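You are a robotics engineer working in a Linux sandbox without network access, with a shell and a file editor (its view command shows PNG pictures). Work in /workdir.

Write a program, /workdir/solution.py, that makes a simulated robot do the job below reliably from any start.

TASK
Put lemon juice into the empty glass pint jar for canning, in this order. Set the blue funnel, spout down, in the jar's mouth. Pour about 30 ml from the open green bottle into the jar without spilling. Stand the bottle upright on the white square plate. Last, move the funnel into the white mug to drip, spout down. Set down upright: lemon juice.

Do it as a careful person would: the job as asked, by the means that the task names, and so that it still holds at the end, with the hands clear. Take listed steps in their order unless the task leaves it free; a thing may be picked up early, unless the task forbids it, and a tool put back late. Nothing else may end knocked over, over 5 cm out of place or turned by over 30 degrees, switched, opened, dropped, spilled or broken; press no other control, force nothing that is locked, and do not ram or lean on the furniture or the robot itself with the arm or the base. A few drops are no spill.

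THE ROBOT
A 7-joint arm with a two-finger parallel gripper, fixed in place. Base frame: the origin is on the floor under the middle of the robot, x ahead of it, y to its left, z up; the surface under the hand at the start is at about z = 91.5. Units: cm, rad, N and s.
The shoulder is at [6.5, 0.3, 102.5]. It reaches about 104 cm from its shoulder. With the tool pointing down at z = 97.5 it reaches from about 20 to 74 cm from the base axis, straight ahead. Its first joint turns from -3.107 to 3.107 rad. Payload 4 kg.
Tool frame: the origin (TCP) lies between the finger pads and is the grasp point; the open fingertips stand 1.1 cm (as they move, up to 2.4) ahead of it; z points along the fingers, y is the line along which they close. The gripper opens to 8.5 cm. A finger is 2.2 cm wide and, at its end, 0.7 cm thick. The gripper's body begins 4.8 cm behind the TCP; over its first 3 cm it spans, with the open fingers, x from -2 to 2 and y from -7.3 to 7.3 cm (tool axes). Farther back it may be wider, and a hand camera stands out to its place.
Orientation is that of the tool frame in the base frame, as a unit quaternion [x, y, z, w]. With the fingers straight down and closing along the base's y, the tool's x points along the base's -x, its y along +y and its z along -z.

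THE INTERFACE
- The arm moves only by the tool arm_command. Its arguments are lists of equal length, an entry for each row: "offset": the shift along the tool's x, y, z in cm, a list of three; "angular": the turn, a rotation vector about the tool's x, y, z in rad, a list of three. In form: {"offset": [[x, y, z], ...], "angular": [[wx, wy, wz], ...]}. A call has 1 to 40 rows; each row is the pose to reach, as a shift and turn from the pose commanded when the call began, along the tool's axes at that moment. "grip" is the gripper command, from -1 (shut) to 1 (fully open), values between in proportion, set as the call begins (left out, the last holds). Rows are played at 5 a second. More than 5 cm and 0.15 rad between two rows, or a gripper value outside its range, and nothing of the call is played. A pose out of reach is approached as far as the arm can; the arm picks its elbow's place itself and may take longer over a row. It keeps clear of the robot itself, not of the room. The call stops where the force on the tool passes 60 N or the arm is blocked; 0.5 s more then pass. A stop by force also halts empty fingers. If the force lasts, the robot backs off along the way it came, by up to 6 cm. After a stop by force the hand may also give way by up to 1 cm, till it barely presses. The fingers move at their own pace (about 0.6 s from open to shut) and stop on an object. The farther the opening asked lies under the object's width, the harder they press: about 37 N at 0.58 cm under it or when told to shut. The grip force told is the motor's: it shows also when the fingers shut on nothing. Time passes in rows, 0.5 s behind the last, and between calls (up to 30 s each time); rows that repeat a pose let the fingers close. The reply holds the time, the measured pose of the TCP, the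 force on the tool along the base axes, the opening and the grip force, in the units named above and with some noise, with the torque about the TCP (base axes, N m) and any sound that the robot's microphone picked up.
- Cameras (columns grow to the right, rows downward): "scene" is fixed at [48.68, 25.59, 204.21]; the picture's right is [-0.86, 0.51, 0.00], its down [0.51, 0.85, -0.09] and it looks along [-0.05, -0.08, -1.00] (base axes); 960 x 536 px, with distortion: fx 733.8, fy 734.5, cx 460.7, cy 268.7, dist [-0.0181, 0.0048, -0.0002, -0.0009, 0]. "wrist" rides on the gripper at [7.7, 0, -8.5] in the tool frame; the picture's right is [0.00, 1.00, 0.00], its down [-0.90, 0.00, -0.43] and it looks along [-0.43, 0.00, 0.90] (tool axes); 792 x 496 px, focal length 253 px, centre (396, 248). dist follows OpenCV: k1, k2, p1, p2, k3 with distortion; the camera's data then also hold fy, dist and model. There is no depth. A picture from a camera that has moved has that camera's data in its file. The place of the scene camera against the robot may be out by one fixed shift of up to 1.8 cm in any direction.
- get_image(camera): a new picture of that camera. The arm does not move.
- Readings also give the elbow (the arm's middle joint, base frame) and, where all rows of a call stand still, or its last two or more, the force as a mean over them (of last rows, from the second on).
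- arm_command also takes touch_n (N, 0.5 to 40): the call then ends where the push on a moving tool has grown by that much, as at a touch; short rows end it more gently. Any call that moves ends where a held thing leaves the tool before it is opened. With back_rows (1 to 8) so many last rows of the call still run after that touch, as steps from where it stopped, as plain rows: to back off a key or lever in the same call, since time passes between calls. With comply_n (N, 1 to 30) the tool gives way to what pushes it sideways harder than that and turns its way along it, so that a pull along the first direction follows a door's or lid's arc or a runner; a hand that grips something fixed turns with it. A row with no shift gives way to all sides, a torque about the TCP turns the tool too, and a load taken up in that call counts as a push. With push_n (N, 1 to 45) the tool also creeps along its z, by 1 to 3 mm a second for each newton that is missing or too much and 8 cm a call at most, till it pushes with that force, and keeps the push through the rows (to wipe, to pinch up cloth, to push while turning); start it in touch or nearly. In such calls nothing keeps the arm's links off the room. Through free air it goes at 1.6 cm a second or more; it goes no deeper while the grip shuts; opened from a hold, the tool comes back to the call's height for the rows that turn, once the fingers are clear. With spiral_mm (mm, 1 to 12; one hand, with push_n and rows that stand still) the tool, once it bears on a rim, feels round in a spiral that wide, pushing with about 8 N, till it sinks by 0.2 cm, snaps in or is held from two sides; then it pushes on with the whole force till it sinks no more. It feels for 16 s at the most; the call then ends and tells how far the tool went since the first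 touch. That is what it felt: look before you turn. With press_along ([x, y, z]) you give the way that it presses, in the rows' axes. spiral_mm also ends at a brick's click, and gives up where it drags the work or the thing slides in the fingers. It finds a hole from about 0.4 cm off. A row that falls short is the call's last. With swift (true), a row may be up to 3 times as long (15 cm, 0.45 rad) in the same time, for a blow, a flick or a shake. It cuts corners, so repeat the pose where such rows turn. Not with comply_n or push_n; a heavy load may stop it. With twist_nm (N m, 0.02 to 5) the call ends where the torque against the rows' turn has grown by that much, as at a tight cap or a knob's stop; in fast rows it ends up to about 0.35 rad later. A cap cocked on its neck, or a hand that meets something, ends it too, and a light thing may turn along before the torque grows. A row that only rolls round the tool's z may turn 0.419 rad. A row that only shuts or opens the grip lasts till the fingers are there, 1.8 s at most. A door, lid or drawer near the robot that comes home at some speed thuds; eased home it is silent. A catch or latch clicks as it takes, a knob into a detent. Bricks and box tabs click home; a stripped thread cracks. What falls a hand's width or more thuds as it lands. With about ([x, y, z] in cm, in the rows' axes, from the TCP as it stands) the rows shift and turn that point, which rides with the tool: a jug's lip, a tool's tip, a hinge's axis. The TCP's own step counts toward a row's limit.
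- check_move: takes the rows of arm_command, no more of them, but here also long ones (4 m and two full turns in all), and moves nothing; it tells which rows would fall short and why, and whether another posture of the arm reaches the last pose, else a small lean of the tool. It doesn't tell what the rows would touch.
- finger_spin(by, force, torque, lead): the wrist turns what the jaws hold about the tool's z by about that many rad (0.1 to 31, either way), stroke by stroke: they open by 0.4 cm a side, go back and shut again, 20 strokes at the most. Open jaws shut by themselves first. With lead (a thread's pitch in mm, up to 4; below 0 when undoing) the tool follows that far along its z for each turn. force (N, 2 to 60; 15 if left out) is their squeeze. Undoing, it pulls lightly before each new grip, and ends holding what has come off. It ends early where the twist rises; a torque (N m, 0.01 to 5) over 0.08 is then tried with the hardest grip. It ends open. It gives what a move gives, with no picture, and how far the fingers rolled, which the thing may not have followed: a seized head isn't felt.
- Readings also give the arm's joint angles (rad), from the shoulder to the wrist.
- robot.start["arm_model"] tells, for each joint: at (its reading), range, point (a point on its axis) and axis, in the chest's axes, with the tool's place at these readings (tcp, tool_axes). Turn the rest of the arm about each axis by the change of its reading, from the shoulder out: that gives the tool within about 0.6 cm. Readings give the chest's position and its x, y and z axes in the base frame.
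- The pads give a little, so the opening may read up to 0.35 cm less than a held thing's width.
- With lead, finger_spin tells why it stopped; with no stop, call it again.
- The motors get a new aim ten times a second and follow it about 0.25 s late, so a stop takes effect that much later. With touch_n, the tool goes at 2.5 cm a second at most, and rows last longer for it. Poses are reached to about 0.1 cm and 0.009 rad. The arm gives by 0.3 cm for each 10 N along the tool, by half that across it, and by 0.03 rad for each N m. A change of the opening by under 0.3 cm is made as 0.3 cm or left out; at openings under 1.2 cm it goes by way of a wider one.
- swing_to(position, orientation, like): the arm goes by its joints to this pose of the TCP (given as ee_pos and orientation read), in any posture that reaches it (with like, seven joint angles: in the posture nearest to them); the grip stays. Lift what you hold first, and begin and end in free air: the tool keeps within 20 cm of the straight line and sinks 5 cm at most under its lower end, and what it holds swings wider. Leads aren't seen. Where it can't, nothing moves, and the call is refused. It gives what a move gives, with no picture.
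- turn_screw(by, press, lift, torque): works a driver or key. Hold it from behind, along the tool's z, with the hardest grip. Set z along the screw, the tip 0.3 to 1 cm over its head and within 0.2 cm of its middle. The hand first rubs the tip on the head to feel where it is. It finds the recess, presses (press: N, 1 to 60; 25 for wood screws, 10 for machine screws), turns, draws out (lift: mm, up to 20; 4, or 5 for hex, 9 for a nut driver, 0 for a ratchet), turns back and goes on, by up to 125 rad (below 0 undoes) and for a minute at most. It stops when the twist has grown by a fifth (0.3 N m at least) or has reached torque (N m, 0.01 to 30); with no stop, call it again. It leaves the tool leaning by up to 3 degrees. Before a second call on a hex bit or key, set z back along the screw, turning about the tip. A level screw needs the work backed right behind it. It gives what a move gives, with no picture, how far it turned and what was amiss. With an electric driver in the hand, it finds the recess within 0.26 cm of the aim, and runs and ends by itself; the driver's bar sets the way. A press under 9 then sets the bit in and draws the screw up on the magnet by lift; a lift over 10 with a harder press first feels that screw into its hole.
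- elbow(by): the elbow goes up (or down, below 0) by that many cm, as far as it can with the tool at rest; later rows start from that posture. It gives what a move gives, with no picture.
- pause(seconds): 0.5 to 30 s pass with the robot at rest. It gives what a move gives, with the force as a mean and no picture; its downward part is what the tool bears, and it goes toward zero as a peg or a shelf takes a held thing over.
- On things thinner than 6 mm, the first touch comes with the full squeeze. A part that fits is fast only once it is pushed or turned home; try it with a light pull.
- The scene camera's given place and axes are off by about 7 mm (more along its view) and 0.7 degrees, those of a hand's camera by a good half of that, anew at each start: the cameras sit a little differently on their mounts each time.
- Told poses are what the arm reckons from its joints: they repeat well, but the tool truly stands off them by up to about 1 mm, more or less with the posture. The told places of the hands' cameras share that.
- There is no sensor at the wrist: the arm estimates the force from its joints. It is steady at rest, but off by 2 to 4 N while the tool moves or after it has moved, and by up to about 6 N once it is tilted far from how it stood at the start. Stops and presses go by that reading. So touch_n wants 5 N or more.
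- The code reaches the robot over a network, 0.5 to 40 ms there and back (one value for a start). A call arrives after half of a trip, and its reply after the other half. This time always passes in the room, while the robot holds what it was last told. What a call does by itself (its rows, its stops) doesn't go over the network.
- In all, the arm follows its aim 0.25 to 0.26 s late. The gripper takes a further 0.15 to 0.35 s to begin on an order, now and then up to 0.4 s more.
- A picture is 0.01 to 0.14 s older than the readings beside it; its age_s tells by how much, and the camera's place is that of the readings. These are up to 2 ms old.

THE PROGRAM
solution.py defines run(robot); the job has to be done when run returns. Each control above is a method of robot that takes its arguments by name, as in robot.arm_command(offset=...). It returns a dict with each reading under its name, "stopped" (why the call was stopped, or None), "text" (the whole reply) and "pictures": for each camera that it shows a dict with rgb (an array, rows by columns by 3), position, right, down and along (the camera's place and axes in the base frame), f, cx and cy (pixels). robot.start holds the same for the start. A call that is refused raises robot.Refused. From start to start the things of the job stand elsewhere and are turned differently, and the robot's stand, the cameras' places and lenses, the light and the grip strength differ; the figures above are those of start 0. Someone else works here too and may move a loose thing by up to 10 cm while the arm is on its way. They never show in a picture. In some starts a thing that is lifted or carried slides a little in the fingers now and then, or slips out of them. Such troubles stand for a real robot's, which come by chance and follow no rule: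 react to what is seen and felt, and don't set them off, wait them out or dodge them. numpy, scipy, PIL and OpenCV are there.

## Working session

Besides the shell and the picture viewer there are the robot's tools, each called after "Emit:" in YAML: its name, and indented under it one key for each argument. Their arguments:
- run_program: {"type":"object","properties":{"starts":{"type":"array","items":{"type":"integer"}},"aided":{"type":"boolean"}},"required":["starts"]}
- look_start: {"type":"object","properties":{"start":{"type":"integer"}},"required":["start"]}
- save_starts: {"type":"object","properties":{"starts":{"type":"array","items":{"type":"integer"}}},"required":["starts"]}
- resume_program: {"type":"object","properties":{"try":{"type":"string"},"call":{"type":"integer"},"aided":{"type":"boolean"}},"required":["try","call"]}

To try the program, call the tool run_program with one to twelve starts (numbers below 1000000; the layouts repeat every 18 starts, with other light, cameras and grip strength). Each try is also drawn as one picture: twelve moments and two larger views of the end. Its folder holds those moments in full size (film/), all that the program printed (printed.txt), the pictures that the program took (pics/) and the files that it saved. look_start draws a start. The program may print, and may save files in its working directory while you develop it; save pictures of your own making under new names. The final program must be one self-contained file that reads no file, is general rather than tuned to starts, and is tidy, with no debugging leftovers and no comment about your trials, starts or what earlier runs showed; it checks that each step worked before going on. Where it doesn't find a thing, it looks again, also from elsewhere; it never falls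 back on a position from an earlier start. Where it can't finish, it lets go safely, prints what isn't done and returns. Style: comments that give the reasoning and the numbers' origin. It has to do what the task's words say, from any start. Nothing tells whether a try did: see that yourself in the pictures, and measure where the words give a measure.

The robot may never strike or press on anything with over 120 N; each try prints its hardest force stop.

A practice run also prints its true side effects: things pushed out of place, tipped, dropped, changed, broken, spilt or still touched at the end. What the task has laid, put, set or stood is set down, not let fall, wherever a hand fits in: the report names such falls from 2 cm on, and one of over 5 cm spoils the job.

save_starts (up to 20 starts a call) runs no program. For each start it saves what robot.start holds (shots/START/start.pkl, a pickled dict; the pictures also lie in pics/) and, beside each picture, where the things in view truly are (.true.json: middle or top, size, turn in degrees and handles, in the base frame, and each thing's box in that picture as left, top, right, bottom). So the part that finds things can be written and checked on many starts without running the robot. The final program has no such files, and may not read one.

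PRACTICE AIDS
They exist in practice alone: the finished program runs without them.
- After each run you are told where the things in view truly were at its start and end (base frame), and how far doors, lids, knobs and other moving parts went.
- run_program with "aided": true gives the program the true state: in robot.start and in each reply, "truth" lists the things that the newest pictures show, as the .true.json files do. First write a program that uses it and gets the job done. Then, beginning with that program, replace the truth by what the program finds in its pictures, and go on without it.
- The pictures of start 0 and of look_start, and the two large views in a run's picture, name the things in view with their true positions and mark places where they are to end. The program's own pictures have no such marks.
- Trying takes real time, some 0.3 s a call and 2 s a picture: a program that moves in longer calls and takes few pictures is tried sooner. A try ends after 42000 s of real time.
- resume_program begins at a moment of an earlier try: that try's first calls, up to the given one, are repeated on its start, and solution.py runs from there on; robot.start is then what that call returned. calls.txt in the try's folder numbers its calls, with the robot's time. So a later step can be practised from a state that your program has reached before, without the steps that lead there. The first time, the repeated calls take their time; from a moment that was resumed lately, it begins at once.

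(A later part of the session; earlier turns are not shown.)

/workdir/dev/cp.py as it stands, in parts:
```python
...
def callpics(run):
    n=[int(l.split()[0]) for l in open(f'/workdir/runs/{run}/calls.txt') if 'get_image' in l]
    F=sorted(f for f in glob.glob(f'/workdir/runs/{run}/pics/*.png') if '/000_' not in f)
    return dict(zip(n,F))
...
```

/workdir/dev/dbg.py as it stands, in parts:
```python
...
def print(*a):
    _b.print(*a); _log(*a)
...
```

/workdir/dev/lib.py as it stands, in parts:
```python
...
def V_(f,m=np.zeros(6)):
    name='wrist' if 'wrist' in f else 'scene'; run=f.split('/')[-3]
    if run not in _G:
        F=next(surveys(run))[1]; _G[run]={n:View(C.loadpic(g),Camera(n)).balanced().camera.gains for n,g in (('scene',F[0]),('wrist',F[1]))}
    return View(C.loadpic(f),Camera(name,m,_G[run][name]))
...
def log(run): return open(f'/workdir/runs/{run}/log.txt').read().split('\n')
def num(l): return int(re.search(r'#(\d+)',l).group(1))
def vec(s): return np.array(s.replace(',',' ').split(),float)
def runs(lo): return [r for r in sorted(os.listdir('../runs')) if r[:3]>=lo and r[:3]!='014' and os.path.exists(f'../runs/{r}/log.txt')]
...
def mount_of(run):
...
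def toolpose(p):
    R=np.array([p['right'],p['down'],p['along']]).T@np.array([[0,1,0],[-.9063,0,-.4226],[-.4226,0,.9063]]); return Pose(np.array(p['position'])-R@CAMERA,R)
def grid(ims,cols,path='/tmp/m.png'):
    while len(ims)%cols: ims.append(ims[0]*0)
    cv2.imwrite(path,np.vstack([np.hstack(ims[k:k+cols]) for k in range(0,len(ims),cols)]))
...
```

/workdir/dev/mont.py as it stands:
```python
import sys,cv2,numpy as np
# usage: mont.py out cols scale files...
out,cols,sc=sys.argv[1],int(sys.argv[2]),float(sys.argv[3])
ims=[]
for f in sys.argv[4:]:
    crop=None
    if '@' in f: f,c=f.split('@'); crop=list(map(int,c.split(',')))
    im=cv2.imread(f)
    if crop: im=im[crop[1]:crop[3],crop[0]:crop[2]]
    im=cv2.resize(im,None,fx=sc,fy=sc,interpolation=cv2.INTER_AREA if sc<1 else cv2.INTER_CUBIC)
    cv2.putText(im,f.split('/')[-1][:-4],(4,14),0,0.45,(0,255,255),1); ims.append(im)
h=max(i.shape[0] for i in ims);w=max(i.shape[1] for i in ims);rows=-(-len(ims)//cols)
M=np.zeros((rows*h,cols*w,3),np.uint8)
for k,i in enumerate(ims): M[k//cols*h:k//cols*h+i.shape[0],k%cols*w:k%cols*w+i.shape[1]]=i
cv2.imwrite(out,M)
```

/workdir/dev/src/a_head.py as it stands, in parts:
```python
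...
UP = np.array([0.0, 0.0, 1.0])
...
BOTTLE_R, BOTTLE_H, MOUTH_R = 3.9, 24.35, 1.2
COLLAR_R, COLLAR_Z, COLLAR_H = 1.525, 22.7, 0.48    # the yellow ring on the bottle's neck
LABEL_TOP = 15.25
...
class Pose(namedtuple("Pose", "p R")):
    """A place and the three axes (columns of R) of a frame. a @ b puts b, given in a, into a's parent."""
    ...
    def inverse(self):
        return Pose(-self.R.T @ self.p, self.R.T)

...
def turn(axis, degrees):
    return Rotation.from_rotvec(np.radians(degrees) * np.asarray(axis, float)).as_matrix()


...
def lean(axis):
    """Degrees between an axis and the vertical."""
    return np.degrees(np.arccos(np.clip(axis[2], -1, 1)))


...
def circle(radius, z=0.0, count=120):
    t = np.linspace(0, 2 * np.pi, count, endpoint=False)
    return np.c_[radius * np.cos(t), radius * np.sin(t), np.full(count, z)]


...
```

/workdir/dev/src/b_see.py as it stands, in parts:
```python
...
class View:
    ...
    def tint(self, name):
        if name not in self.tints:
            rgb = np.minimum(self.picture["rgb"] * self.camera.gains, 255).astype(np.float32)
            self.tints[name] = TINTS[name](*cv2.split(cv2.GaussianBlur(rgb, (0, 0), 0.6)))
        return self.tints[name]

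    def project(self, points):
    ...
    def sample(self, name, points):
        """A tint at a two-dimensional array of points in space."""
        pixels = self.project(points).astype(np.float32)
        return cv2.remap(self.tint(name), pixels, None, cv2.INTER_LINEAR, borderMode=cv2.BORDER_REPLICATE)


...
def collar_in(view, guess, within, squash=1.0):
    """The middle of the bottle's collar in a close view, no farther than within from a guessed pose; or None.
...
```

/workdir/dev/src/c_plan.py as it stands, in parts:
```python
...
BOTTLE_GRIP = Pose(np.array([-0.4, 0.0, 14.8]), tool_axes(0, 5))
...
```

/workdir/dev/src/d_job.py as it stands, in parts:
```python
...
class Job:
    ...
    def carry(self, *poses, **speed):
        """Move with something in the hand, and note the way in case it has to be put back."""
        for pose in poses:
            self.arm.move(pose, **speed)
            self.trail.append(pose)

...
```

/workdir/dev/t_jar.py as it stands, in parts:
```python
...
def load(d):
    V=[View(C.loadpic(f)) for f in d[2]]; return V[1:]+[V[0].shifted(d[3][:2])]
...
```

```bash
cd /workdir/dev; cat src/d_job.py
```

```text
# ---------------------------------------------------------------------------------------------- the arm

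class Arm:
    """Moves given as poses in the base frame. A move that is stopped or falls short raises Trouble."""

    def __init__(self, robot):
        self.robot, self.reading = robot, robot.start

    @property
    def pose(self):
        return Pose(np.array(self.reading["ee_pos"], float),
                    Rotation.from_quat(self.reading["orientation"]).as_matrix())

    @property
    def opening(self):
        return self.reading["opening"]

    def play(self, poses, opening=None, **options):
        """Play the poses as rows and tell why that was stopped, if it was.

        Rows count from the measured pose, which takes the sag under a load out of the next move.
        """
        if opening is not None:
            options["grip"] = 2 * opening / OPEN - 1
        for first in range(0, len(poses), 40):
            steps = [self.pose.inverse() @ pose for pose in poses[first:first + 40]]
            self.reading = self.robot.arm_command(
                offset=[step.p.tolist() for step in steps],
                angular=[Rotation.from_matrix(step.R).as_rotvec().tolist() for step in steps], **options)
            if self.reading["stopped"]:
                return self.reading["stopped"]
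        return None

    def rows(self, poses, **options):
        stopped = self.play(poses, **options)
        if stopped or np.linalg.norm(self.pose.p - poses[-1].p) > 1.0:
            raise Trouble(f"a move did not arrive ({stopped or 'out of reach'})")

    def move(self, *poses, step=3.0, swing=6.0, **options):
        """Go through the poses, resting for a row at each so that no corner is cut."""
        legs = zip((self.pose,) + poses, poses)
        self.rows([row for a, b in legs for row in between(a, b, step, swing) + [b]], **options)

    def swing(self, pose, posture):
        """Go by the joints to the pose, in a posture like the given one."""
        self.reading = self.robot.swing_to(
            position=pose.p.tolist(), orientation=Rotation.from_matrix(pose.R).as_quat().tolist(), like=posture)
        if self.reading["stopped"]:
            raise Trouble(f"a swing did not arrive ({self.reading['stopped']})")

    def lower(self, goal, force):
        """Creep to the goal and tell how far above it something was touched, or None if nothing was."""
        stopped = self.play(between(self.pose, goal, step=0.3), touch_n=force)
        return self.pose.p[2] - goal.p[2] if stopped else None

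    def grip(self, opening):
        self.play([self.pose] * 4, opening)

    def pause(self, seconds):
        self.reading = self.robot.pause(seconds=seconds)


# ---------------------------------------------------------------------------------------------- the job

# Where the hand looks from (x, y, yaw, pitch). From the first, the arm is out of the scene camera's way.
LOOKOUTS = [[(30, -4, 0, 55), (27, 15, 15, 66), (50, 16, 30, 60), (48, -4, -20, 60)],
            [(27, -9, -10, 64), (26, 8, 10, 68), (36, 22, 30, 62), (56, 10, 10, 52)]]
ELBOW_UP = [0.0, -0.5, 0.0, 1.7, 0.0, 1.1, 0.0]     # a posture with every joint far from its limits
# With the elbow out to the right and the wrist bent the other way, the level hand can roll to both sides.
ELBOW_OUT = [1.75, -0.51, 1.92, 1.54, 2.2, -1.35, -1.46]
STEPS = ["set the funnel in the jar", "pour the juice", "stand the bottle on the plate",
         "move the funnel into the mug"]


class Job:
    def __init__(self, robot):
        self.robot, self.arm, self.chain, self.room = robot, Arm(robot), Chain(robot.start), Room()
        self.cameras = {name: Camera(name) for name in ("wrist", "scene")}
        self.calibrated = False
        self.views = []                 # the wrist views of the last survey
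        self.overview = None            # and its scene view
        self.full = None                # what the bottle held before it was first tilted
        self.poured = 0.0
        self.held = None                # the name of what is in the hand
        self.grasp = None               # the tool's pose in the frame of what it holds
        self.home = None                # the pose that this had when it was taken
        self.trail = []                 # the poses by which the hand can go back

    @property
    def pouring(self):
        """Whether juice is still to be poured."""
        return self.poured < ENOUGH

    def planner(self, room=None):
        return Planner(self.chain, room or self.room, self.arm.reading["joint angles"], self.arm.pose)

    @staticmethod
    def chosen(route, goal):
        if route is None:
            raise Trouble(f"there is no clear way to {goal}")
        return route

    # ---- looking

    def look(self, name="wrist"):
        return View(self.robot.get_image(camera=name)["pictures"][name], self.cameras[name])

    def adopt(self, view):
        """Take this view's corrections for all further pictures of its camera."""
        self.cameras[view.camera.name] = view.camera
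        return view

    def survey(self, lookouts):
        """Look round with the empty hand and find everything anew."""
        arm, room = self.arm, self.room
        poses = [Pose(np.array([x, y, HIGH + 4.0]), tool_axes(yaw, pitch)) for x, y, yaw, pitch in lookouts]
        arm.play(between(arm.pose, arm.pose.at_height(max(arm.pose.p[2], HIGH + 4.0))))
        arm.grip(OPEN)
        arm.swing(poses[0], ELBOW_UP)
        self.overview, self.views = self.adopt(self.look("scene").balanced()), [self.adopt(self.look().balanced())]
        for pose in poses[1:]:
            arm.move(pose, step=4.0)
            self.views.append(self.look())

        self.find_funnel()
        seen = spot("funnel", [self.overview], Chart(room.funnel.p, 10.0), room.funnel.p[2] - COUNTER)
        if not self.calibrated and seen is not None and apart(seen, room.funnel.p) < 4.0:
            self.overview = self.adopt(self.overview.shifted(room.funnel.p[:2] - seen))
        if room.stove is None:
            room.stove = stove_side(self.views)

        for name in ("bottle", "plate", "berries", "mug", "jar"):
            if room.funnel_in(name):
                room.xy[name] = room.funnel.p[:2]
            elif not (name == "plate" and room.bottle_on_plate()):
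                avoid = [room.funnel.p, room.xy["bottle"], room.xy["mug"]] if name == "jar" else []
                xy = spot(name, self.views + [self.overview], avoid=avoid)
                if xy is not None:
                    room.xy[name] = xy
                elif name != "berries":
                    raise Trouble(f"the {name} was not found")
            if name == "bottle":
                xy = spot("collar", self.views, Chart(room.xy[name], 4.0, cell=0.1))
                if xy is None:
                    raise Trouble("the bottle does not stand upright")
                room.xy[name] = xy

    def find_funnel(self):
        """Fit the funnel to the survey's views; while it stands on the counter, that calibrates the camera."""
        heights = (FUNNEL_H, RIM_IN_MUG, RIM_IN_JAR)
        ratings = [rate("funnel", self.views, height=height) for height in heights]
        best = int(np.argmax([score for _, score in ratings]))
        guess = upright(ratings[best][0], heights[best])
        if self.calibrated:
            fit = fit_funnel(self.views, guess, RESTING)
        else:
            fit = fit_funnel(self.views, guess, STANDING, mount=np.zeros(6))
        if np.sort(fit.support)[-2:].mean() < 0.65:     # in the other views the fingers may hide it
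            raise Trouble("the funnel was not found")
        self.room.funnel = fit.pose
        if not self.calibrated:
            self.views = [self.adopt(view.mounted(fit.mount)) for view in self.views]

    def watch(self):
        """Make sure that the scene camera shows nothing in a new place; what the arm hides is taken to have stayed."""
        view, room = self.look("scene"), self.room
        # These scores are beyond what the white arm and half-hidden things reach.
        for name, sure in (("funnel", 0.6), ("bottle", 0.55), ("mug", 0.35), ("plate", 0.6)):
            old, height = (room.funnel.p, room.funnel.p[2] - COUNTER) if name == "funnel" else (room.xy[name], None)
            xy, score = rate(name, [view], height=height)
            if name != self.held and score > sure and 3.0 < apart(xy, old) < 12.0:
                raise Trouble(f"the {name} has been moved")

    def see_funnel(self, view):
        """Make sure that the funnel is still in its place, and give its exact pose."""
        fit = fit_funnel([view], self.room.funnel, STANDING)
        if fit.support[0] < 0.4 or apart(fit.pose.p, self.room.funnel.p) > 1.2:
            raise Trouble("the funnel has been moved")
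        return fit.pose

    def see_bottle(self):
        """Make sure that the bottle is still in its place, and give that place exactly."""
        xy = self.room.xy["bottle"]
        collar = collar_in(self.look(), upright(xy, self.room.footing(xy) + COLLAR_Z), 1.5)
        if collar is None:
            raise Trouble("the bottle has been moved")
        return collar[:2]

    def see_held_funnel(self):
        """Measure how the funnel sits in the fingers; gives the view."""
        view, tool = self.look(), self.arm.pose
        fit = fit_funnel([view], tool @ self.grasp.inverse(), PINCHED, frame=tool)
        # The wall holds the pads 0.4 cm apart, and the hand hides a third of the outline.
        if self.arm.opening < 0.15 or fit.support[0] < 0.35:
            raise Trouble("the funnel is not properly in the fingers")
        self.grasp = fit.pose.inverse() @ tool
        return view

    def see_held_bottle(self):
        """Measure how the bottle sits in the fingers; gives the view and the bottle's pose."""
        view, tool = self.look(), self.arm.pose
        bottle = bottle_in_hand(view, tool, tool @ self.grasp.inverse(), self.squash())
        if bottle is None or self.arm.opening < 6.0:
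            raise Trouble("the bottle is not properly in the fingers")
        self.grasp = bottle.inverse() @ tool
        if self.pouring and not label_shows(self.grasp):
            raise Trouble("the bottle has slid too far to be poured from")
        return view, bottle

    def squash(self):
        return self.arm.opening / (2 * BOTTLE_R)

    def juice(self):
        """The millilitres in the bottle, held upright."""
        for _ in range(3):
            self.arm.pause(1.5)     # lets the juice come to rest
            level = juice_level(*self.see_held_bottle(), self.squash())
            if level is not None:
                return volume(level)
        raise Trouble("the juice level cannot be seen")

    # ---- the funnel

    def move_funnel(self, vessel):
        self.take_funnel(vessel)
        self.seat_funnel(vessel)

    def take_funnel(self, vessel):
        arm, room = self.arm, self.room
        poses = self.chosen(self.planner().take_funnel(vessel), "the funnel").poses
        arm.move(*poses[1:3], opening=ASTRIDE)
        self.see_funnel(self.look())
        arm.move(poses[3])
        view = self.look()
        funnel = self.see_funnel(view)
        if not self.calibrated:
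            # A near view together with the far ones tells the camera's shift from its turn.
            fit = fit_funnel(self.views + [view], room.funnel, STANDING, mount=view.camera.mount)
            self.adopt(view.mounted(fit.mount))
            funnel, self.calibrated = fit.pose, True
        shift = funnel.p - room.funnel.p
        room.funnel = room.funnel.shifted(shift)
        self.close_on("funnel", room.funnel, poses[4].shifted(shift))
        # A short lift shows whether it is held, before it is high enough to fall far.
        arm.move(arm.pose.shifted(1.5 * UP), step=0.5)
        self.see_held_funnel()
        self.carry(arm.pose.shifted(3.0 * UP), step=1.0)

    def seat_funnel(self, vessel):
        arm, room = self.arm, self.room
        for _ in range(4):
            poses = self.chosen(self.planner().carry_funnel(self.grasp, vessel), f"the {vessel}").poses
            self.carry(*poses[1:3], step=2.0, swing=5.0)
            view = self.see_held_funnel()
            others = [room.xy[name] for name in ("jar", "mug", "bottle") if name != vessel]
            xy = spot(vessel, [view], Chart(room.xy[vessel], 15.0, cell=0.1), avoid=others)
            if xy is None:
                raise Trouble(f"the {vessel} is no longer there")
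            room.xy[vessel] = xy
            if apart(xy, view.place) < 1.0:
                room.xy[vessel] = mouth_middle(view, xy, KINDS[vessel].height)
                break
        else:
            raise Trouble(f"the {vessel} does not stay in its place")

        def seated():
            """The tool's pose with the funnel, as it now sits in the fingers, level in the vessel."""
            funnel = poses[5] @ self.grasp.inverse()
            level = along(funnel.p, funnel.R[:, 2]).R.T @ funnel.R
            return Pose(upright(room.xy[vessel], SEATS[vessel]).p, level) @ self.grasp

        over = poses[4].p - poses[5].p
        self.carry(seated().at_height(poses[3].p[2]), seated().shifted(over), step=1.5)
        # The jar's mouth leaves the spout 0.15 cm of play. Where it lands on the lip, it is tried round about,
        # at places that are spread evenly like a sunflower's seeds.
        for nudge in [0.13 * np.sqrt(k) * heading(137.5 * k) for k in range(14)]:
            self.see_held_funnel()
            arm.move(seated().shifted(nudge + 0.8 * over), step=1.0, swing=3.0)
            touched = arm.lower(seated().shifted(nudge - 1.0 * UP), force=5.0)
            if touched is None:
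                raise Trouble(f"the {vessel} was not felt under the funnel")
            if touched < 2.0:
                return self.release()
            arm.move(arm.pose.shifted(1.5 * UP), step=0.5)
        raise Trouble(f"the spout does not go into the {vessel}")

    # ---- the bottle

    def take_bottle(self, poses, grip):
        """Go along a planned approach, checking on the way, and close the fingers on the bottle."""
        arm, room = self.arm, self.room
        arm.move(*poses[1:3], opening=OPEN)
        xy = room.xy["bottle"]
        seen = spot("collar", [self.look()], Chart(xy, 5.0, cell=0.1), room.footing(xy) + COLLAR_Z)
        if seen is None or apart(seen, xy) > 2.0:
            raise Trouble("the bottle is no longer there")
        arm.move(poses[3])
        xy = self.see_bottle()
        grasp, room.xy["bottle"] = poses[4].shifted(np.r_[xy - room.xy["bottle"], room.footing(xy)]), xy
        self.close_on("bottle", grasp @ grip.inverse(), grasp)

    def has_room(self, xy):
        """Whether, with the bottle at this place, there is a way to do everything up to standing it on the plate."""
        room = self.room.but(bottle=xy)
        if self.pouring and not room.funnel_in("jar"):
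            if self.planner(room).take_funnel("jar") is None:
                return False
            room = room.but(upright(room.xy["jar"], RIM_IN_JAR))
        route = Planner(self.chain, room, ELBOW_OUT).serve(self.pouring)
        return route is not None and route.gap > 1.0

    def shift_bottle(self):
        """Stand the hemmed-in bottle on the nearest bare place that it can be served from."""
        arm, room, tried = self.arm, self.room, []
        places = bare_places(self.overview, Chart(room.xy["bottle"], 30.0, cell=0.5))
        for xy in sorted(places, key=lambda xy: apart(xy, room.xy["bottle"])):
            # The hand needs about 18 cm between the bottle and the middle of the funnel in the jar.
            if (apart(xy, room.xy["jar"]) > 18.0 and 35.0 < xy[0] < 72.0 and all(apart(xy, t) > 4.0 for t in tried)
                    and room.gap(upright(xy, 0.1).carry(BOTTLE_BODY), skip=("bottle",), floor=-5.0) > 2.5):
                tried.append(xy)
                route = self.planner().shift_bottle(xy)
                if route is not None and self.has_room(xy):
                    break
        else:
            raise Trouble("there is no place from which the bottle can be served")
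        self.take_bottle(route.poses, STEEP_GRIP)
        self.carry(arm.pose.shifted(3.5 * UP), step=0.6)
        self.carry(route.poses[6], step=1.0, swing=3.0)
        self.lower(route.poses[7])
        self.release()

    def serve(self):
        """Take the bottle, pour what is still missing, and stand it on the plate."""
        arm = self.arm
        arm.swing(self.chain.place(ELBOW_OUT)[0], ELBOW_OUT)
        self.take_bottle(self.chosen(self.planner().serve(self.pouring), "the bottle").poses, BOTTLE_GRIP)
        self.carry(arm.pose.shifted(1.0 * UP), step=0.4)
        self.see_held_bottle()
        if self.pouring:
            self.pour()
        self.stand_bottle()

    def pour(self):
        arm, room = self.arm, self.room
        deepest = dip(self.juice() - AMOUNT, FIRST_DIP).max()
        route = self.chosen(self.planner().pour(self.grasp, deepest), "the pouring place")
        self.carry(*route.poses[1:4], step=1.5, swing=4.0)
        self.watch()

        def poses(tilts):
            return [pouring_pose(room.funnel.p, self.grasp, *route.way, tilt) for tilt in tilts]

        def tilt_to(goal):
            tilts = np.linspace(lean((arm.pose @ self.grasp.inverse()).R[:, 2]), goal, 21)
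            arm.rows(through([arm.pose] + poses([*tilts[1:], goal]), step=2.0))

        surplus, before, tilts = SURPLUS, None, None
        for _ in range(6):
            juice = self.juice()
            self.full = self.full or juice
            self.poured = self.full - juice
            if not self.pouring:
                return
            if before is not None:
                surplus = surplus_shown(before, tilts, before - juice)
            before, tilts = juice, dip(juice + surplus, min(AMOUNT - self.poured, FIRST_DIP))
            try:
                tilt_to(tilts[0])
                arm.pause(1.0)
                self.see_funnel(self.see_held_bottle()[0])
                arm.move(*poses(tilts[:1]))
                arm.rows(poses(tilts[1:]))
                arm.pause(1.5)      # lets the last drop fall into the funnel
            finally:
                tilt_to(0.0)
        raise Trouble("too little juice comes out")

    def stand_bottle(self):
        room, planned = self.room, self.grasp
        poses = self.chosen(self.planner().stand_bottle(planned, room.xy["plate"], PLATE_FLOOR), "the plate").poses
        self.carry(*poses[1:4], step=1.5, swing=4.0)
        self.see_held_bottle()
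        self.lower(poses[4] @ planned.inverse() @ self.grasp)
        # On the plate's sloping edge the foot would stand higher than on its floor.
        if self.see_held_bottle()[1].p[2] > COUNTER + PLATE_FLOOR + 0.7:
            raise Trouble("the plate has been moved")
        self.release()

    # ---- holding and letting go

    def close_on(self, name, thing, grasp):
        """Slide the open fingers onto a thing at this pose, feeling for anything in their way, and shut them."""
        self.trail = [self.arm.pose]
        self.arm.move(grasp.backed(5.5))
        self.arm.move(grasp, step=0.5, touch_n=8.0)
        self.arm.grip(0.0)
        self.held, self.home, self.grasp, self.trail = name, thing, thing.inverse() @ grasp, []
        self.watch()

    def carry(self, *poses, **speed):
        """Move with something in the hand, and note the way in case it has to be put back."""
        for pose in poses:
            self.arm.move(pose, **speed)
            self.trail.append(pose)

    def lower(self, goal):
        """Bring what is held down to where the tool's pose goal puts it, feeling for the surface."""
        self.arm.move(goal.shifted(2.0 * UP), step=0.8, swing=3.0)
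        if self.arm.lower(goal.shifted(-1.2 * UP), force=6.0) is None:
            raise Trouble("nothing was felt under what is held")

    def release(self):
        self.arm.grip(2.0 if self.held == "funnel" else OPEN)
        self.held, self.trail = None, []
        self.arm.move(self.arm.pose.backed(7.0), step=1.0)

    def recover(self):
        """Go back the way the hand came, and put back what it still holds."""
        arm = self.arm
        if self.held is not None and arm.opening < 0.15:
            self.held, self.trail = None, []
        for pose in reversed(self.trail):
            # What has slid hangs lower than it did on the way out, so going down is left to the touch below.
            arm.play(between(arm.pose, pose.at_height(max(pose.p[2], arm.pose.p[2])), step=1.5, swing=4.0))
        self.trail = []
        if self.held is not None:
            goal = self.home @ self.grasp
            arm.play(between(arm.pose, goal.shifted(1.0 * UP), step=0.5, swing=3.0), touch_n=6.0)
            arm.lower(goal.shifted(-0.5 * UP), force=6.0)
            self.release()

    # ---- the order of things

    def remaining(self):
        """What is still to be done, by what the last survey showed."""
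        if self.pouring:
            return STEPS[1:] if self.room.funnel_in("jar") else STEPS
        if not self.room.bottle_on_plate():
            return STEPS[2:]
        return [] if self.room.funnel_in("mug") else STEPS[3:]

    def advance(self, step):
        if step == STEPS[3]:
            self.move_funnel("mug")
        elif not self.has_room(self.room.xy["bottle"]):
            self.shift_bottle()
        elif step == STEPS[0]:
            self.move_funnel("jar")
        else:
            self.serve()


def run(robot):
    job, remaining = Job(robot), STEPS
    for _ in range(14):
        try:
            job.survey(LOOKOUTS[len(job.room.snags) % 2])
            remaining = job.remaining()
            if not remaining:
                print(f"Done: {job.poured:.0f} ml poured.")
                return
            job.advance(remaining[0])
        except (Trouble, robot.Refused) as trouble:
            print(f"Trying again, as {trouble}.")
            job.room.snags.append(job.arm.pose.p)
            job.recover()
    print("Not done:", ", ".join(remaining) + ".")
```

```bash
cd /workdir/dev; cat dbg.py; cat lib.py; cat ed.py; cat cp.py; ls ../runs
```

```text
# ======== DEBUG
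import builtins as _b, time as _time
np.set_printoptions(precision=2, suppress=True, linewidth=200)
_t0 = _time.time()
def _log(*a):
    with open("log.txt", "a") as f: _b.print(*a, file=f)
def print(*a):
    _b.print(*a); _log(*a)
_T = {}
def _wrap(cls, name, after):
    old = getattr(cls, name)
    def new(self, *a, **k):
        r = old(self, *a, **k); after(self, r, *a); return r
    setattr(cls, name, new)
def _wrapf(name, after):
    old = globals()[name]
    def new(*a, **k):
        r = old(*a, **k); after(r, *a); return r
    globals()[name] = new
def _truth(r):
    t = r.get("truth") if isinstance(r, dict) else None
    if t:
        things = t["things"] if isinstance(t, dict) and "things" in t else t
        if isinstance(things, dict): things = [x for v in things.values() for x in (v["things"] if isinstance(v, dict) else v)]
        for x in things:
            for k in ("funnel", "juice bottle", "pint jar", "mug", "plate"):
                if k in x["name"]: _T[k.split()[-1]] = x
def _t(k):
    x = _T.get(k)
    return "" if x is None else f" T{x['centre']} tilt{x.get('tilt')} z{x.get('foot_top_z')}"
class _R:
    def __init__(s, r): s.r = r; s.start = r.start; s.Refused = r.Refused; s.n = 0; _truth(r.start)
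    def __getattr__(s, k):
        def f(**kw):
            o = getattr(s.r, k)(**kw); s.n += 1; _truth(o)
            if o.get("stopped"): _log(f"  #{s.n} STOP", o["stopped"][:70], o["ee_pos"], o["force"])
            if "sound" in o.get("text", "") or "heard" in o.get("text", ""): _log(f"  #{s.n}", [l for l in o["text"].split("\n") if "sound" in l or "heard" in l])
            return o
        return f
def _f(P): return f"{(P.p - 2.875 * P.R[:, 2])} lean{lean(P.R[:, 2]):.1f}"
def _h(j): return f"#{j.robot.n} t{j.arm.reading['time']:.0f}"
_wrap(Job, "survey", lambda j, r, *a: _log(_h(j), f"survey real{_time.time() - _t0:.0f} f{j.room.funnel.p} l{lean(j.room.funnel.R[:, 2]):.1f}", *[f"{k}{v}" for k, v in j.room.xy.items()], f"st{j.room.stove:.1f}"))
_wrap(Job, "see_funnel", lambda j, r, *a: _log(_h(j), "funnel", _f(r), _t("funnel")))
_wrap(Job, "see_bottle", lambda j, r, *a: _log(_h(j), "bottle", r, _t("bottle")))
_wrap(Job, "see_held_funnel", lambda j, r, *a: _log(_h(j), "held f", _f(j.arm.pose @ j.grasp.inverse()), j.grasp.p, _t("funnel")))
_wrap(Job, "see_held_bottle", lambda j, r, *a: _log(_h(j), "held b", r[1].carry(12.2 * UP), f"lean{lean(r[1].R[:, 2]):.1f}", j.grasp.p, f"o{j.arm.opening} g{j.arm.reading['grip_force']}", _t("bottle")))
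_wrap(Job, "juice", lambda j, r, *a: _log(_h(j), f"juice {r:.1f}"))
_wrap(Job, "seat_funnel", lambda j, r, v: _log(_h(j), "seated", j.room.xy[v], _t(v)))
_wrap(Job, "has_room", lambda j, r, *a: _log(_h(j), "has_room", r, a[0], f"real{_time.time() - _t0:.0f}"))
_wrap(Arm, "lower", lambda j, r, *a: _log(f"#{j.robot.n} lower", r))
_wrap(Arm, "swing", lambda j, r, *a: _log(f"#{j.robot.n} t{j.reading['time']:.0f} swing", j.reading["joint angles"]))
_wrapf("mouth_middle", lambda r, v, xy, h: _log("mouth", xy, "->", r, "cam", v.place))
_wrapf("dip", lambda r, juice, wanted: _log(f"dip juice{juice:.1f} want{wanted:.1f}", r[[0, 2]], len(r)))
_wrapf("surplus_shown", lambda r, *a: _log(f"surplus {r:.1f} after {a[2]:.1f}"))
_wrapf("fit_funnel", lambda r, *a: _log("   support", r.support))
_chosen = Job.chosen
def _c(route, goal):
    if route: _log(f"route {goal}: gap{route.gap:.1f} cost{route.cost:.1f}", route.way or "")
    return _chosen(route, goal)
Job.chosen = staticmethod(_c)
_run = run
def run(robot):
    _run(_R(robot))
"""offline helpers for the current sources"""
import sys,glob,re,os,pickle,json
sys.path.insert(0,'/workdir/dev'); os.chdir('/workdir/dev')
import common as C
from cp import callpics
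for _f in 'a_head b_see c_plan d_job'.split(): exec(open(f'/workdir/dev/src/{_f}.py').read())
_G={}
def V_(f,m=np.zeros(6)):
    name='wrist' if 'wrist' in f else 'scene'; run=f.split('/')[-3]
    if run not in _G:
        F=next(surveys(run))[1]; _G[run]={n:View(C.loadpic(g),Camera(n)).balanced().camera.gains for n,g in (('scene',F[0]),('wrist',F[1]))}
    return View(C.loadpic(f),Camera(name,m,_G[run][name]))
def tr(i):
    N={'funnel':'canning funnel','bottle':'lemon juice bottle','jar':'pint jar'}
    T=C.truth(i%18); o={k:np.array(T[v]['centre'][:2]) for k,v in N.items() if v in T}
    for k,t in T.items():
        if 'mug' in k: o['mug']=np.array(t['centre'][:2])-1.9*heading(t['yaw'])[:2]
        if 'plate' in k: o['plate']=np.array(t['centre'][:2])
        if 'gallon' in k: o['berries']=np.array(t['centre'][:2])
    return o
def log(run): return open(f'/workdir/runs/{run}/log.txt').read().split('\n')
def num(l): return int(re.search(r'#(\d+)',l).group(1))
def vec(s): return np.array(s.replace(',',' ').split(),float)
def runs(lo): return [r for r in sorted(os.listdir('../runs')) if r[:3]>=lo and r[:3]!='014' and os.path.exists(f'../runs/{r}/log.txt')]
def surveys(run):
    L=[l.split() for l in open(f'../runs/{run}/calls.txt') if l[:1].isdigit()]; k=[l[-1] for l in L]; cp=callpics(run)
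    for i in range(len(k)-8):
        if k[i:i+3]==['swing_to','get_image','get_image'] and 'scene' in cp.get(int(L[i+1][0]),''):
            n=int(L[i+1][0]); yield n,[cp[c] for c in cp if c>=n][:5]
def mount_of(run):
    p=f'/tmp/mount3_{run}.npy'
    if not os.path.exists(p):
        cp=callpics(run); L=log(run); ks=[j for j,l in enumerate(L) if 'held f' in l]
        near=[num(l) for l in L[:ks[0]] if ' funnel [' in l][-1] if ks else None
        F=[F for n,F in surveys(run) if near is None or n<near][-1]; V=[V_(f) for f in F[1:]]
        f=fit_funnel(V,upright(rate('funnel',V)[0],FUNNEL_H),STANDING,mount=np.zeros(6))
        if near: f=fit_funnel(V+[V_(cp[near])],f.pose,STANDING,mount=f.mount)
        np.save(p,f.mount)
    return np.load(p)
def toolpose(p):
    R=np.array([p['right'],p['down'],p['along']]).T@np.array([[0,1,0],[-.9063,0,-.4226],[-.4226,0,.9063]]); return Pose(np.array(p['position'])-R@CAMERA,R)
def grid(ims,cols,path='/tmp/m.png'):
    while len(ims)%cols: ims.append(ims[0]*0)
    cv2.imwrite(path,np.vstack([np.hstack(ims[k:k+cols]) for k in range(0,len(ims),cols)]))
def setup(F,m):
    S,W=V_(F[0]),[V_(f,m) for f in F[1:]]
    hs=(FUNNEL_H,RIM_IN_MUG,RIM_IN_JAR); R=[rate('funnel',W,height=h) for h in hs]; b=int(np.argmax([s for _,s in R]))
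    seen=spot('funnel',[S],Chart(R[b][0],10.),hs[b])
    if seen is not None and apart(seen,R[b][0])<4: S=S.shifted(R[b][0]-seen)
    return S,W,b,R[b]
def sub(path, pairs):
    s=open('/workdir/dev/src/'+path).read()
    for a,b in pairs:
        assert s.count(a)==1,(s.count(a),a)
        s=s.replace(a,b)
    open('/workdir/dev/src/'+path,'w').write(s)
def cut(path,a,b,new):
    s=open('/workdir/dev/src/'+path).read(); assert s.count(a)==1,(s.count(a),a); i=s.index(a); j=s.index(b,i+1) if b else len(s)
    open('/workdir/dev/src/'+path,'w').write(s[:i]+new+s[j:])
import sys,glob,subprocess
def callpics(run):
    n=[int(l.split()[0]) for l in open(f'/workdir/runs/{run}/calls.txt') if 'get_image' in l]
    F=sorted(f for f in glob.glob(f'/workdir/runs/{run}/pics/*.png') if '/000_' not in f)
    return dict(zip(n,F))
if __name__=='__main__':
    # cp.py cols scale run:call[@crop] ...
    fs=[]
    for a in sys.argv[3:]:
        crop=''
        if '@' in a: a,crop=a.split('@'); crop='@'+crop
        r,n=a.split(':'); fs.append(callpics(r)[int(n)]+crop)
    subprocess.run(['python','/workdir/dev/mont.py','/tmp/m.png',sys.argv[1],sys.argv[2]]+fs)
002_start0
003_start14
004_start14
005_start14
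006_start14
007_start14
008_start14
009_start0
009_start1
009_start10
009_start11
009_start2
009_start3
009_start4
009_start5
009_start6
009_start7
009_start8
009_start9
010_start14
011_start0
011_start13
011_start16
011_start5
012_start0
012_start10
012_start16
012_start17
012_start2
012_start5
013_start0
013_start10
013_start17
013_start2
014_start17
015_start0
015_start1
015_start10
015_start2
015_start3
015_start4
015_start6
015_start7
016_start1
017_start0
017_start1
017_start10
017_start3
018_start20
018_start22
018_start23
018_start24
018_start25
018_start26
018_start27
018_start29
019_start24
019_start30
019_start31
019_start33
```

```bash
cd /workdir/dev; grep -n "held b\|juice \|dip\|surplus\|Trying" ../runs/019_start33/log.txt | cut -c1-220; python cp.py 2 1.0 019_start33:171 019_start33:174
```

```text
49:#74 t131 held b [ 54.61  29.19 104.68] lean0.7 [-0.42 -0.02 14.8 ] o6.96 g39.7  T[54.6, 29.1, 104.6] tilt0 z[92.4, 116.8]
50:#76 t133 held b [ 54.6   29.17 104.7 ] lean0.5 [-0.39 -0.03 14.77] o6.96 g39.9  T[54.6, 29.1, 104.6] tilt0 z[92.4, 116.8]
51:#76 t133 juice 767.1
52:dip juice737.1 want21.0 [71.37 79.85] 14
54:Trying again, as the bottle is not properly in the fingers.
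58:Trying again, as it found no way there; nothing moved.
66:#114 t219 held b [ 54.84  29.88 103.79] lean2.0 [-0.47 -0.01 15.71] o6.96 g37.0  T[54.9, 29.7, 103.7] tilt0 z[91.5, 115.9]
67:#116 t221 held b [ 54.83  29.8  103.84] lean1.5 [-0.44 -0.01 15.66] o6.96 g35.7  T[54.9, 29.7, 103.7] tilt0 z[91.5, 115.9]
68:#116 t221 juice 766.0
69:dip juice736.0 want21.0 [71.42 79.89] 14
71:#122 t231 held b [ 47.62  15.38 116.16] lean0.5 [-0.46 -0.01 15.65] o6.93 g36.7  T[47.8, 15.3, 116.0] tilt2 z[103.7, 128.4]
72:#122 t231 juice 768.0
73:dip juice780.0 want21.0 [68.85 78.  ] 14
74:#125 t237 held b [ 47.6   15.44 113.27] lean68.6 [-0.46 -0.04 15.59] o6.96 g37.6  T[47.9, 15.4, 113.3] tilt68 z[104.0, 122.6]
77:Trying again, as the bottle has slid too far to be poured from.
80:Trying again, as it found no way there; nothing moved.
88:#163 t321 held b [ 54.94  30.73 104.71] lean0.7 [-0.47 -0.08 14.8 ] o6.96 g40.6  T[55.0, 30.6, 104.6] tilt1 z[92.4, 116.9]
89:#165 t323 held b [ 54.94  30.71 104.72] lean0.5 [-0.46 -0.08 14.78] o6.96 g40.1  T[55.0, 30.6, 104.6] tilt1 z[92.4, 116.9]
90:#165 t323 juice 745.2
91:dip juice715.2 want21.0 [72.36 80.62] 14
93:#171 t333 held b [ 47.1   16.55 116.16] lean9.5 [ 0.03 -0.17 14.87] o6.93 g37.9  T[46.8, 17.3, 116.0] tilt1 z[103.7, 128.3]
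94:#171 t333 juice 750.1
95:dip juice762.1 want12.2 [70.01 78.83] 10
96:Trying again, as the bottle has slid too far to be poured from.
100:Trying again, as it found no way there; nothing moved.
108:#207 t418 held b [ 55.17  32.39 104.21] lean2.7 [-0.82 -0.04 14.79] o6.96 g39.5  T[55.2, 32.1, 104.1] tilt0 z[91.9, 116.3]
109:#209 t420 held b [ 55.16  32.25 104.29] lean1.6 [-0.74 -0.05 14.7 ] o6.96 g39.6  T[55.2, 32.1, 104.1] tilt0 z[91.9, 116.3]
110:#209 t420 juice 741.6
111:dip juice711.6 want21.0 [72.51 80.74] 14
113:#215 t429 held b [ 46.65  17.47 115.47] lean0.4 [-0.77 -0.03 15.41] o6.93 g37.3  T[46.8, 17.4, 115.3] tilt1 z[103.1, 127.6]
114:#215 t429 juice 745.8
115:dip juice757.8 want7.8 [70.26 79.24] 8
116:#218 t436 held b [ 46.68  17.4  110.37] lean69.8 [-0.81 -0.09 15.36] o6.93 g37.7  T[47.0, 17.3, 110.4] tilt70 z[101.3, 119.5]
119:#224 t447 held b [ 46.79  17.34 116.13] lean0.8 [-0.77 -0.05 15.4 ] o6.93 g37.1  T[46.9, 17.3, 116.0] tilt2 z[103.7, 128.3]
120:#224 t447 juice 736.1
122:#228 t455 held b [ 70.17  -1.62 107.2 ] lean0.3 [-0.73 -0.06 15.45] o6.93 g37.2  T[70.2, -1.7, 107.1] tilt1 z[94.8, 119.4]
125:#231 t459 held b [ 70.21  -1.66 104.18] lean0.5 [-0.76 -0.05 15.45] o6.93 g37.8  T[70.2, -1.8, 104.1] tilt1 z[91.9, 116.3]
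```

View /tmp/m.png

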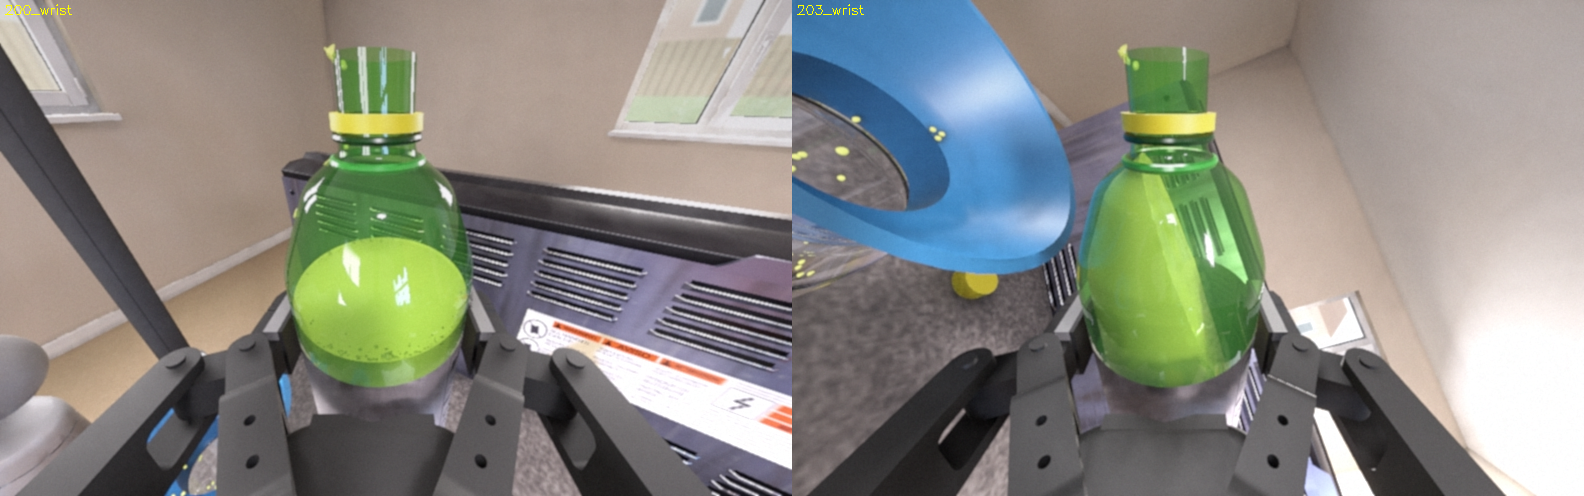

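```bash
cd /workdir/dev; cat > t3.py <<'EOF'
exec(open('/workdir/dev/lib.py').read())
# gather all held-bottle looks
D=[]
for run in runs('017'):
    cp=callpics(run); m=mount_of(run)
    for l in log(run):
        if 'held b' in l:
            n=num(l); g=re.findall(r'\[([^\]]*)\]',l)
            D.append(dict(run=run,n=n,f=cp[n],mid=vec(g[0]),grasp=vec(g[1]),lean=float(re.search(r'lean([\d.]+)',l).group(1)),o=float(re.search(r' o([\d.]+)',l).group(1)),T=vec(g[2]) if len(g)>2 else None,m=m))
pickle.dump(D,open('/tmp/held.pkl','wb')); print(len(D))
EOF
time python t3.py
cat > t4.py <<'EOF'
exec(open('/workdir/dev/lib.py').read())
D=pickle.load(open('/tmp/held.pkl','rb'))
def curves(d):
    view=V_(d['f'],d['m']); tool=toolpose(view.picture); squash=d['o']/7.8
    guess=tool@Pose(d['grasp'],BOTTLE_GRIP.R).inverse()
    collar=collar_in(view,guess@Pose(COLLAR_Z*UP,np.eye(3)),3.0,squash)
    edge = circle(BOTTLE_R, LABEL_TOP) * [1, squash, 1]; edge = edge[edge[:, 0] < -0.7 * BOTTLE_R]
    def pitched(deg): return Pose(collar, guess.R @ turn([0, 1, 0], deg)) @ Pose(-COLLAR_Z * UP, np.eye(3))
    A=np.arange(-15,15,.5); out=[]
    for deg in A:
        pts=pitched(deg).carry(edge + np.array([0.12, -0.12])[:, None, None] * UP)
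        out.append(np.r_[view.sample("green",pts).mean(1),view.sample("grey",pts).mean(1)])
    return A,np.array(out)
np.set_printoptions(precision=0,suppress=True,linewidth=220)
for d in D:
    if d['run']=='019_start33' and d['n'] in (171,165):
        A,o=curves(d); print(d['n']); print(np.c_[A*10,o][::2].T)
EOF
python t4.py
```

```text
130
165
[[-150. -140. -130. -120. -110. -100.  -90.  -80.  -70.  -60.  -50.  -40.  -30.  -20.  -10.    0.   10.   20.   30.   40.   50.   60.   70.   80.   90.  100.  110.  120.  130.  140.]
 [ 115.  113.  112.  108.  102.   95.   90.   86.   85.   85.   85.   84.   82.   75.   42.   -5.  -21.  -21.  -20.  -18.  -17.  -17.  -16.  -16.  -15.  -15.  -12.  -10.   -8.   -8.]
 [ 114.  112.  109.  102.   95.   89.   86.   84.   85.   84.   84.   82.   66.   22.  -11.  -21.  -20.  -19.  -18.  -18.  -16.  -16.  -15.  -15.  -12.  -10.   -9.   -8.   -7.   -9.]
 [ 138.  137.  135.  133.  129.  121.  118.  115.  113.  111.  110.  110.  111.  114.  114.  104.   98.   96.   92.   87.   84.   82.   77.   73.   71.   71.   72.   70.   65.   63.]
 [ 137.  135.  133.  128.  121.  117.  115.  112.  110.  110.  109.  113.  116.  112.  105.   99.   96.   91.   85.   82.   77.   73.   71.   71.   72.   72.   67.   63.   63.   63.]]
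171
[[-150. -140. -130. -120. -110. -100.  -90.  -80.  -70.  -60.  -50.  -40.  -30.  -20.  -10.    0.   10.   20.   30.   40.   50.   60.   70.   80.   90.  100.  110.  120.  130.  140.]
 [ 126.  125.  124.  123.  123.  123.  123.  123.  122.  121.  120.  118.  116.  109.   98.   89.   83.   79.   76.   73.   69.   67.   63.   53.   31.    1.  -20.  -23.  -22.  -22.]
 [ 125.  124.  123.  123.  123.  123.  122.  121.  120.  119.  117.  112.  101.   92.   85.   80.   77.   74.   71.   68.   66.   54.   23.  -11.  -22.  -23.  -23.  -22.  -20.  -19.]
 [ 151.  150.  150.  149.  149.  148.  147.  146.  145.  145.  143.  140.  140.  132.  120.  113.  110.  111.  112.  113.  116.  120.  120.  114.  111.  106.  106.  107.  105.  103.]
 [ 150.  150.  149.  148.  147.  146.  146.  145.  145.  142.  140.  136.  124.  116.  113.  112.  113.  114.  115.  119.  121.  118.  108.  106.  106.  108.  108.  105.  102.  100.]]
real	0m3.028s
user	0m2.829s
sys	0m0.258s
```

```bash
cd /workdir/dev; cat > t4.py <<'EOF'
exec(open('/workdir/dev/lib.py').read())
D=pickle.load(open('/tmp/held.pkl','rb'))
np.set_printoptions(precision=2,suppress=True,linewidth=220)
ims=[]
for d in D:
    if d['run']=='019_start33' and d['n'] in (171,165,215):
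        view=V_(d['f'],d['m']); tool=toolpose(view.picture); squash=d['o']/7.8
        guess=tool@BOTTLE_GRIP.inverse()
        collar=collar_in(view,guess@Pose(COLLAR_Z*UP,np.eye(3)),3.0,squash)
        print(d['n'],tool.inverse().carry(collar))
        band = np.r_[circle(COLLAR_R, COLLAR_H / 2), circle(COLLAR_R, -COLLAR_H / 2)] * [1, squash, 1] @ guess.R.T
        px=view.project(collar+band)
        im=np.ascontiguousarray(view.picture['rgb'][60:170,310:450,::-1]); im=cv2.resize(im,None,fx=4,fy=4,interpolation=cv2.INTER_NEAREST)
        for p in px[::3]: cv2.circle(im,tuple(((p-[310,60]+.5)*4).astype(int)),1,(0,0,255),-1)
        t=view.tint('yellow')[60:170,310:450]; mask=(view.tint('yellow')>0.35*(view.tint('grey')+15))[60:170,310:450]
        t=cv2.resize(np.dstack([np.clip(t,0,255),np.clip(t,0,255),mask*200]).astype(np.uint8),None,fx=4,fy=4,interpolation=cv2.INTER_NEAREST)
        ims.append(np.vstack([im,t]))
grid(ims,3)
EOF
python t4.py
```

```text
165 [ 8.05 -0.03 -0.4 ]
171 [ 7.93 -0.12  0.44]
215 [ 7.42 -0.02 -0.13]
```

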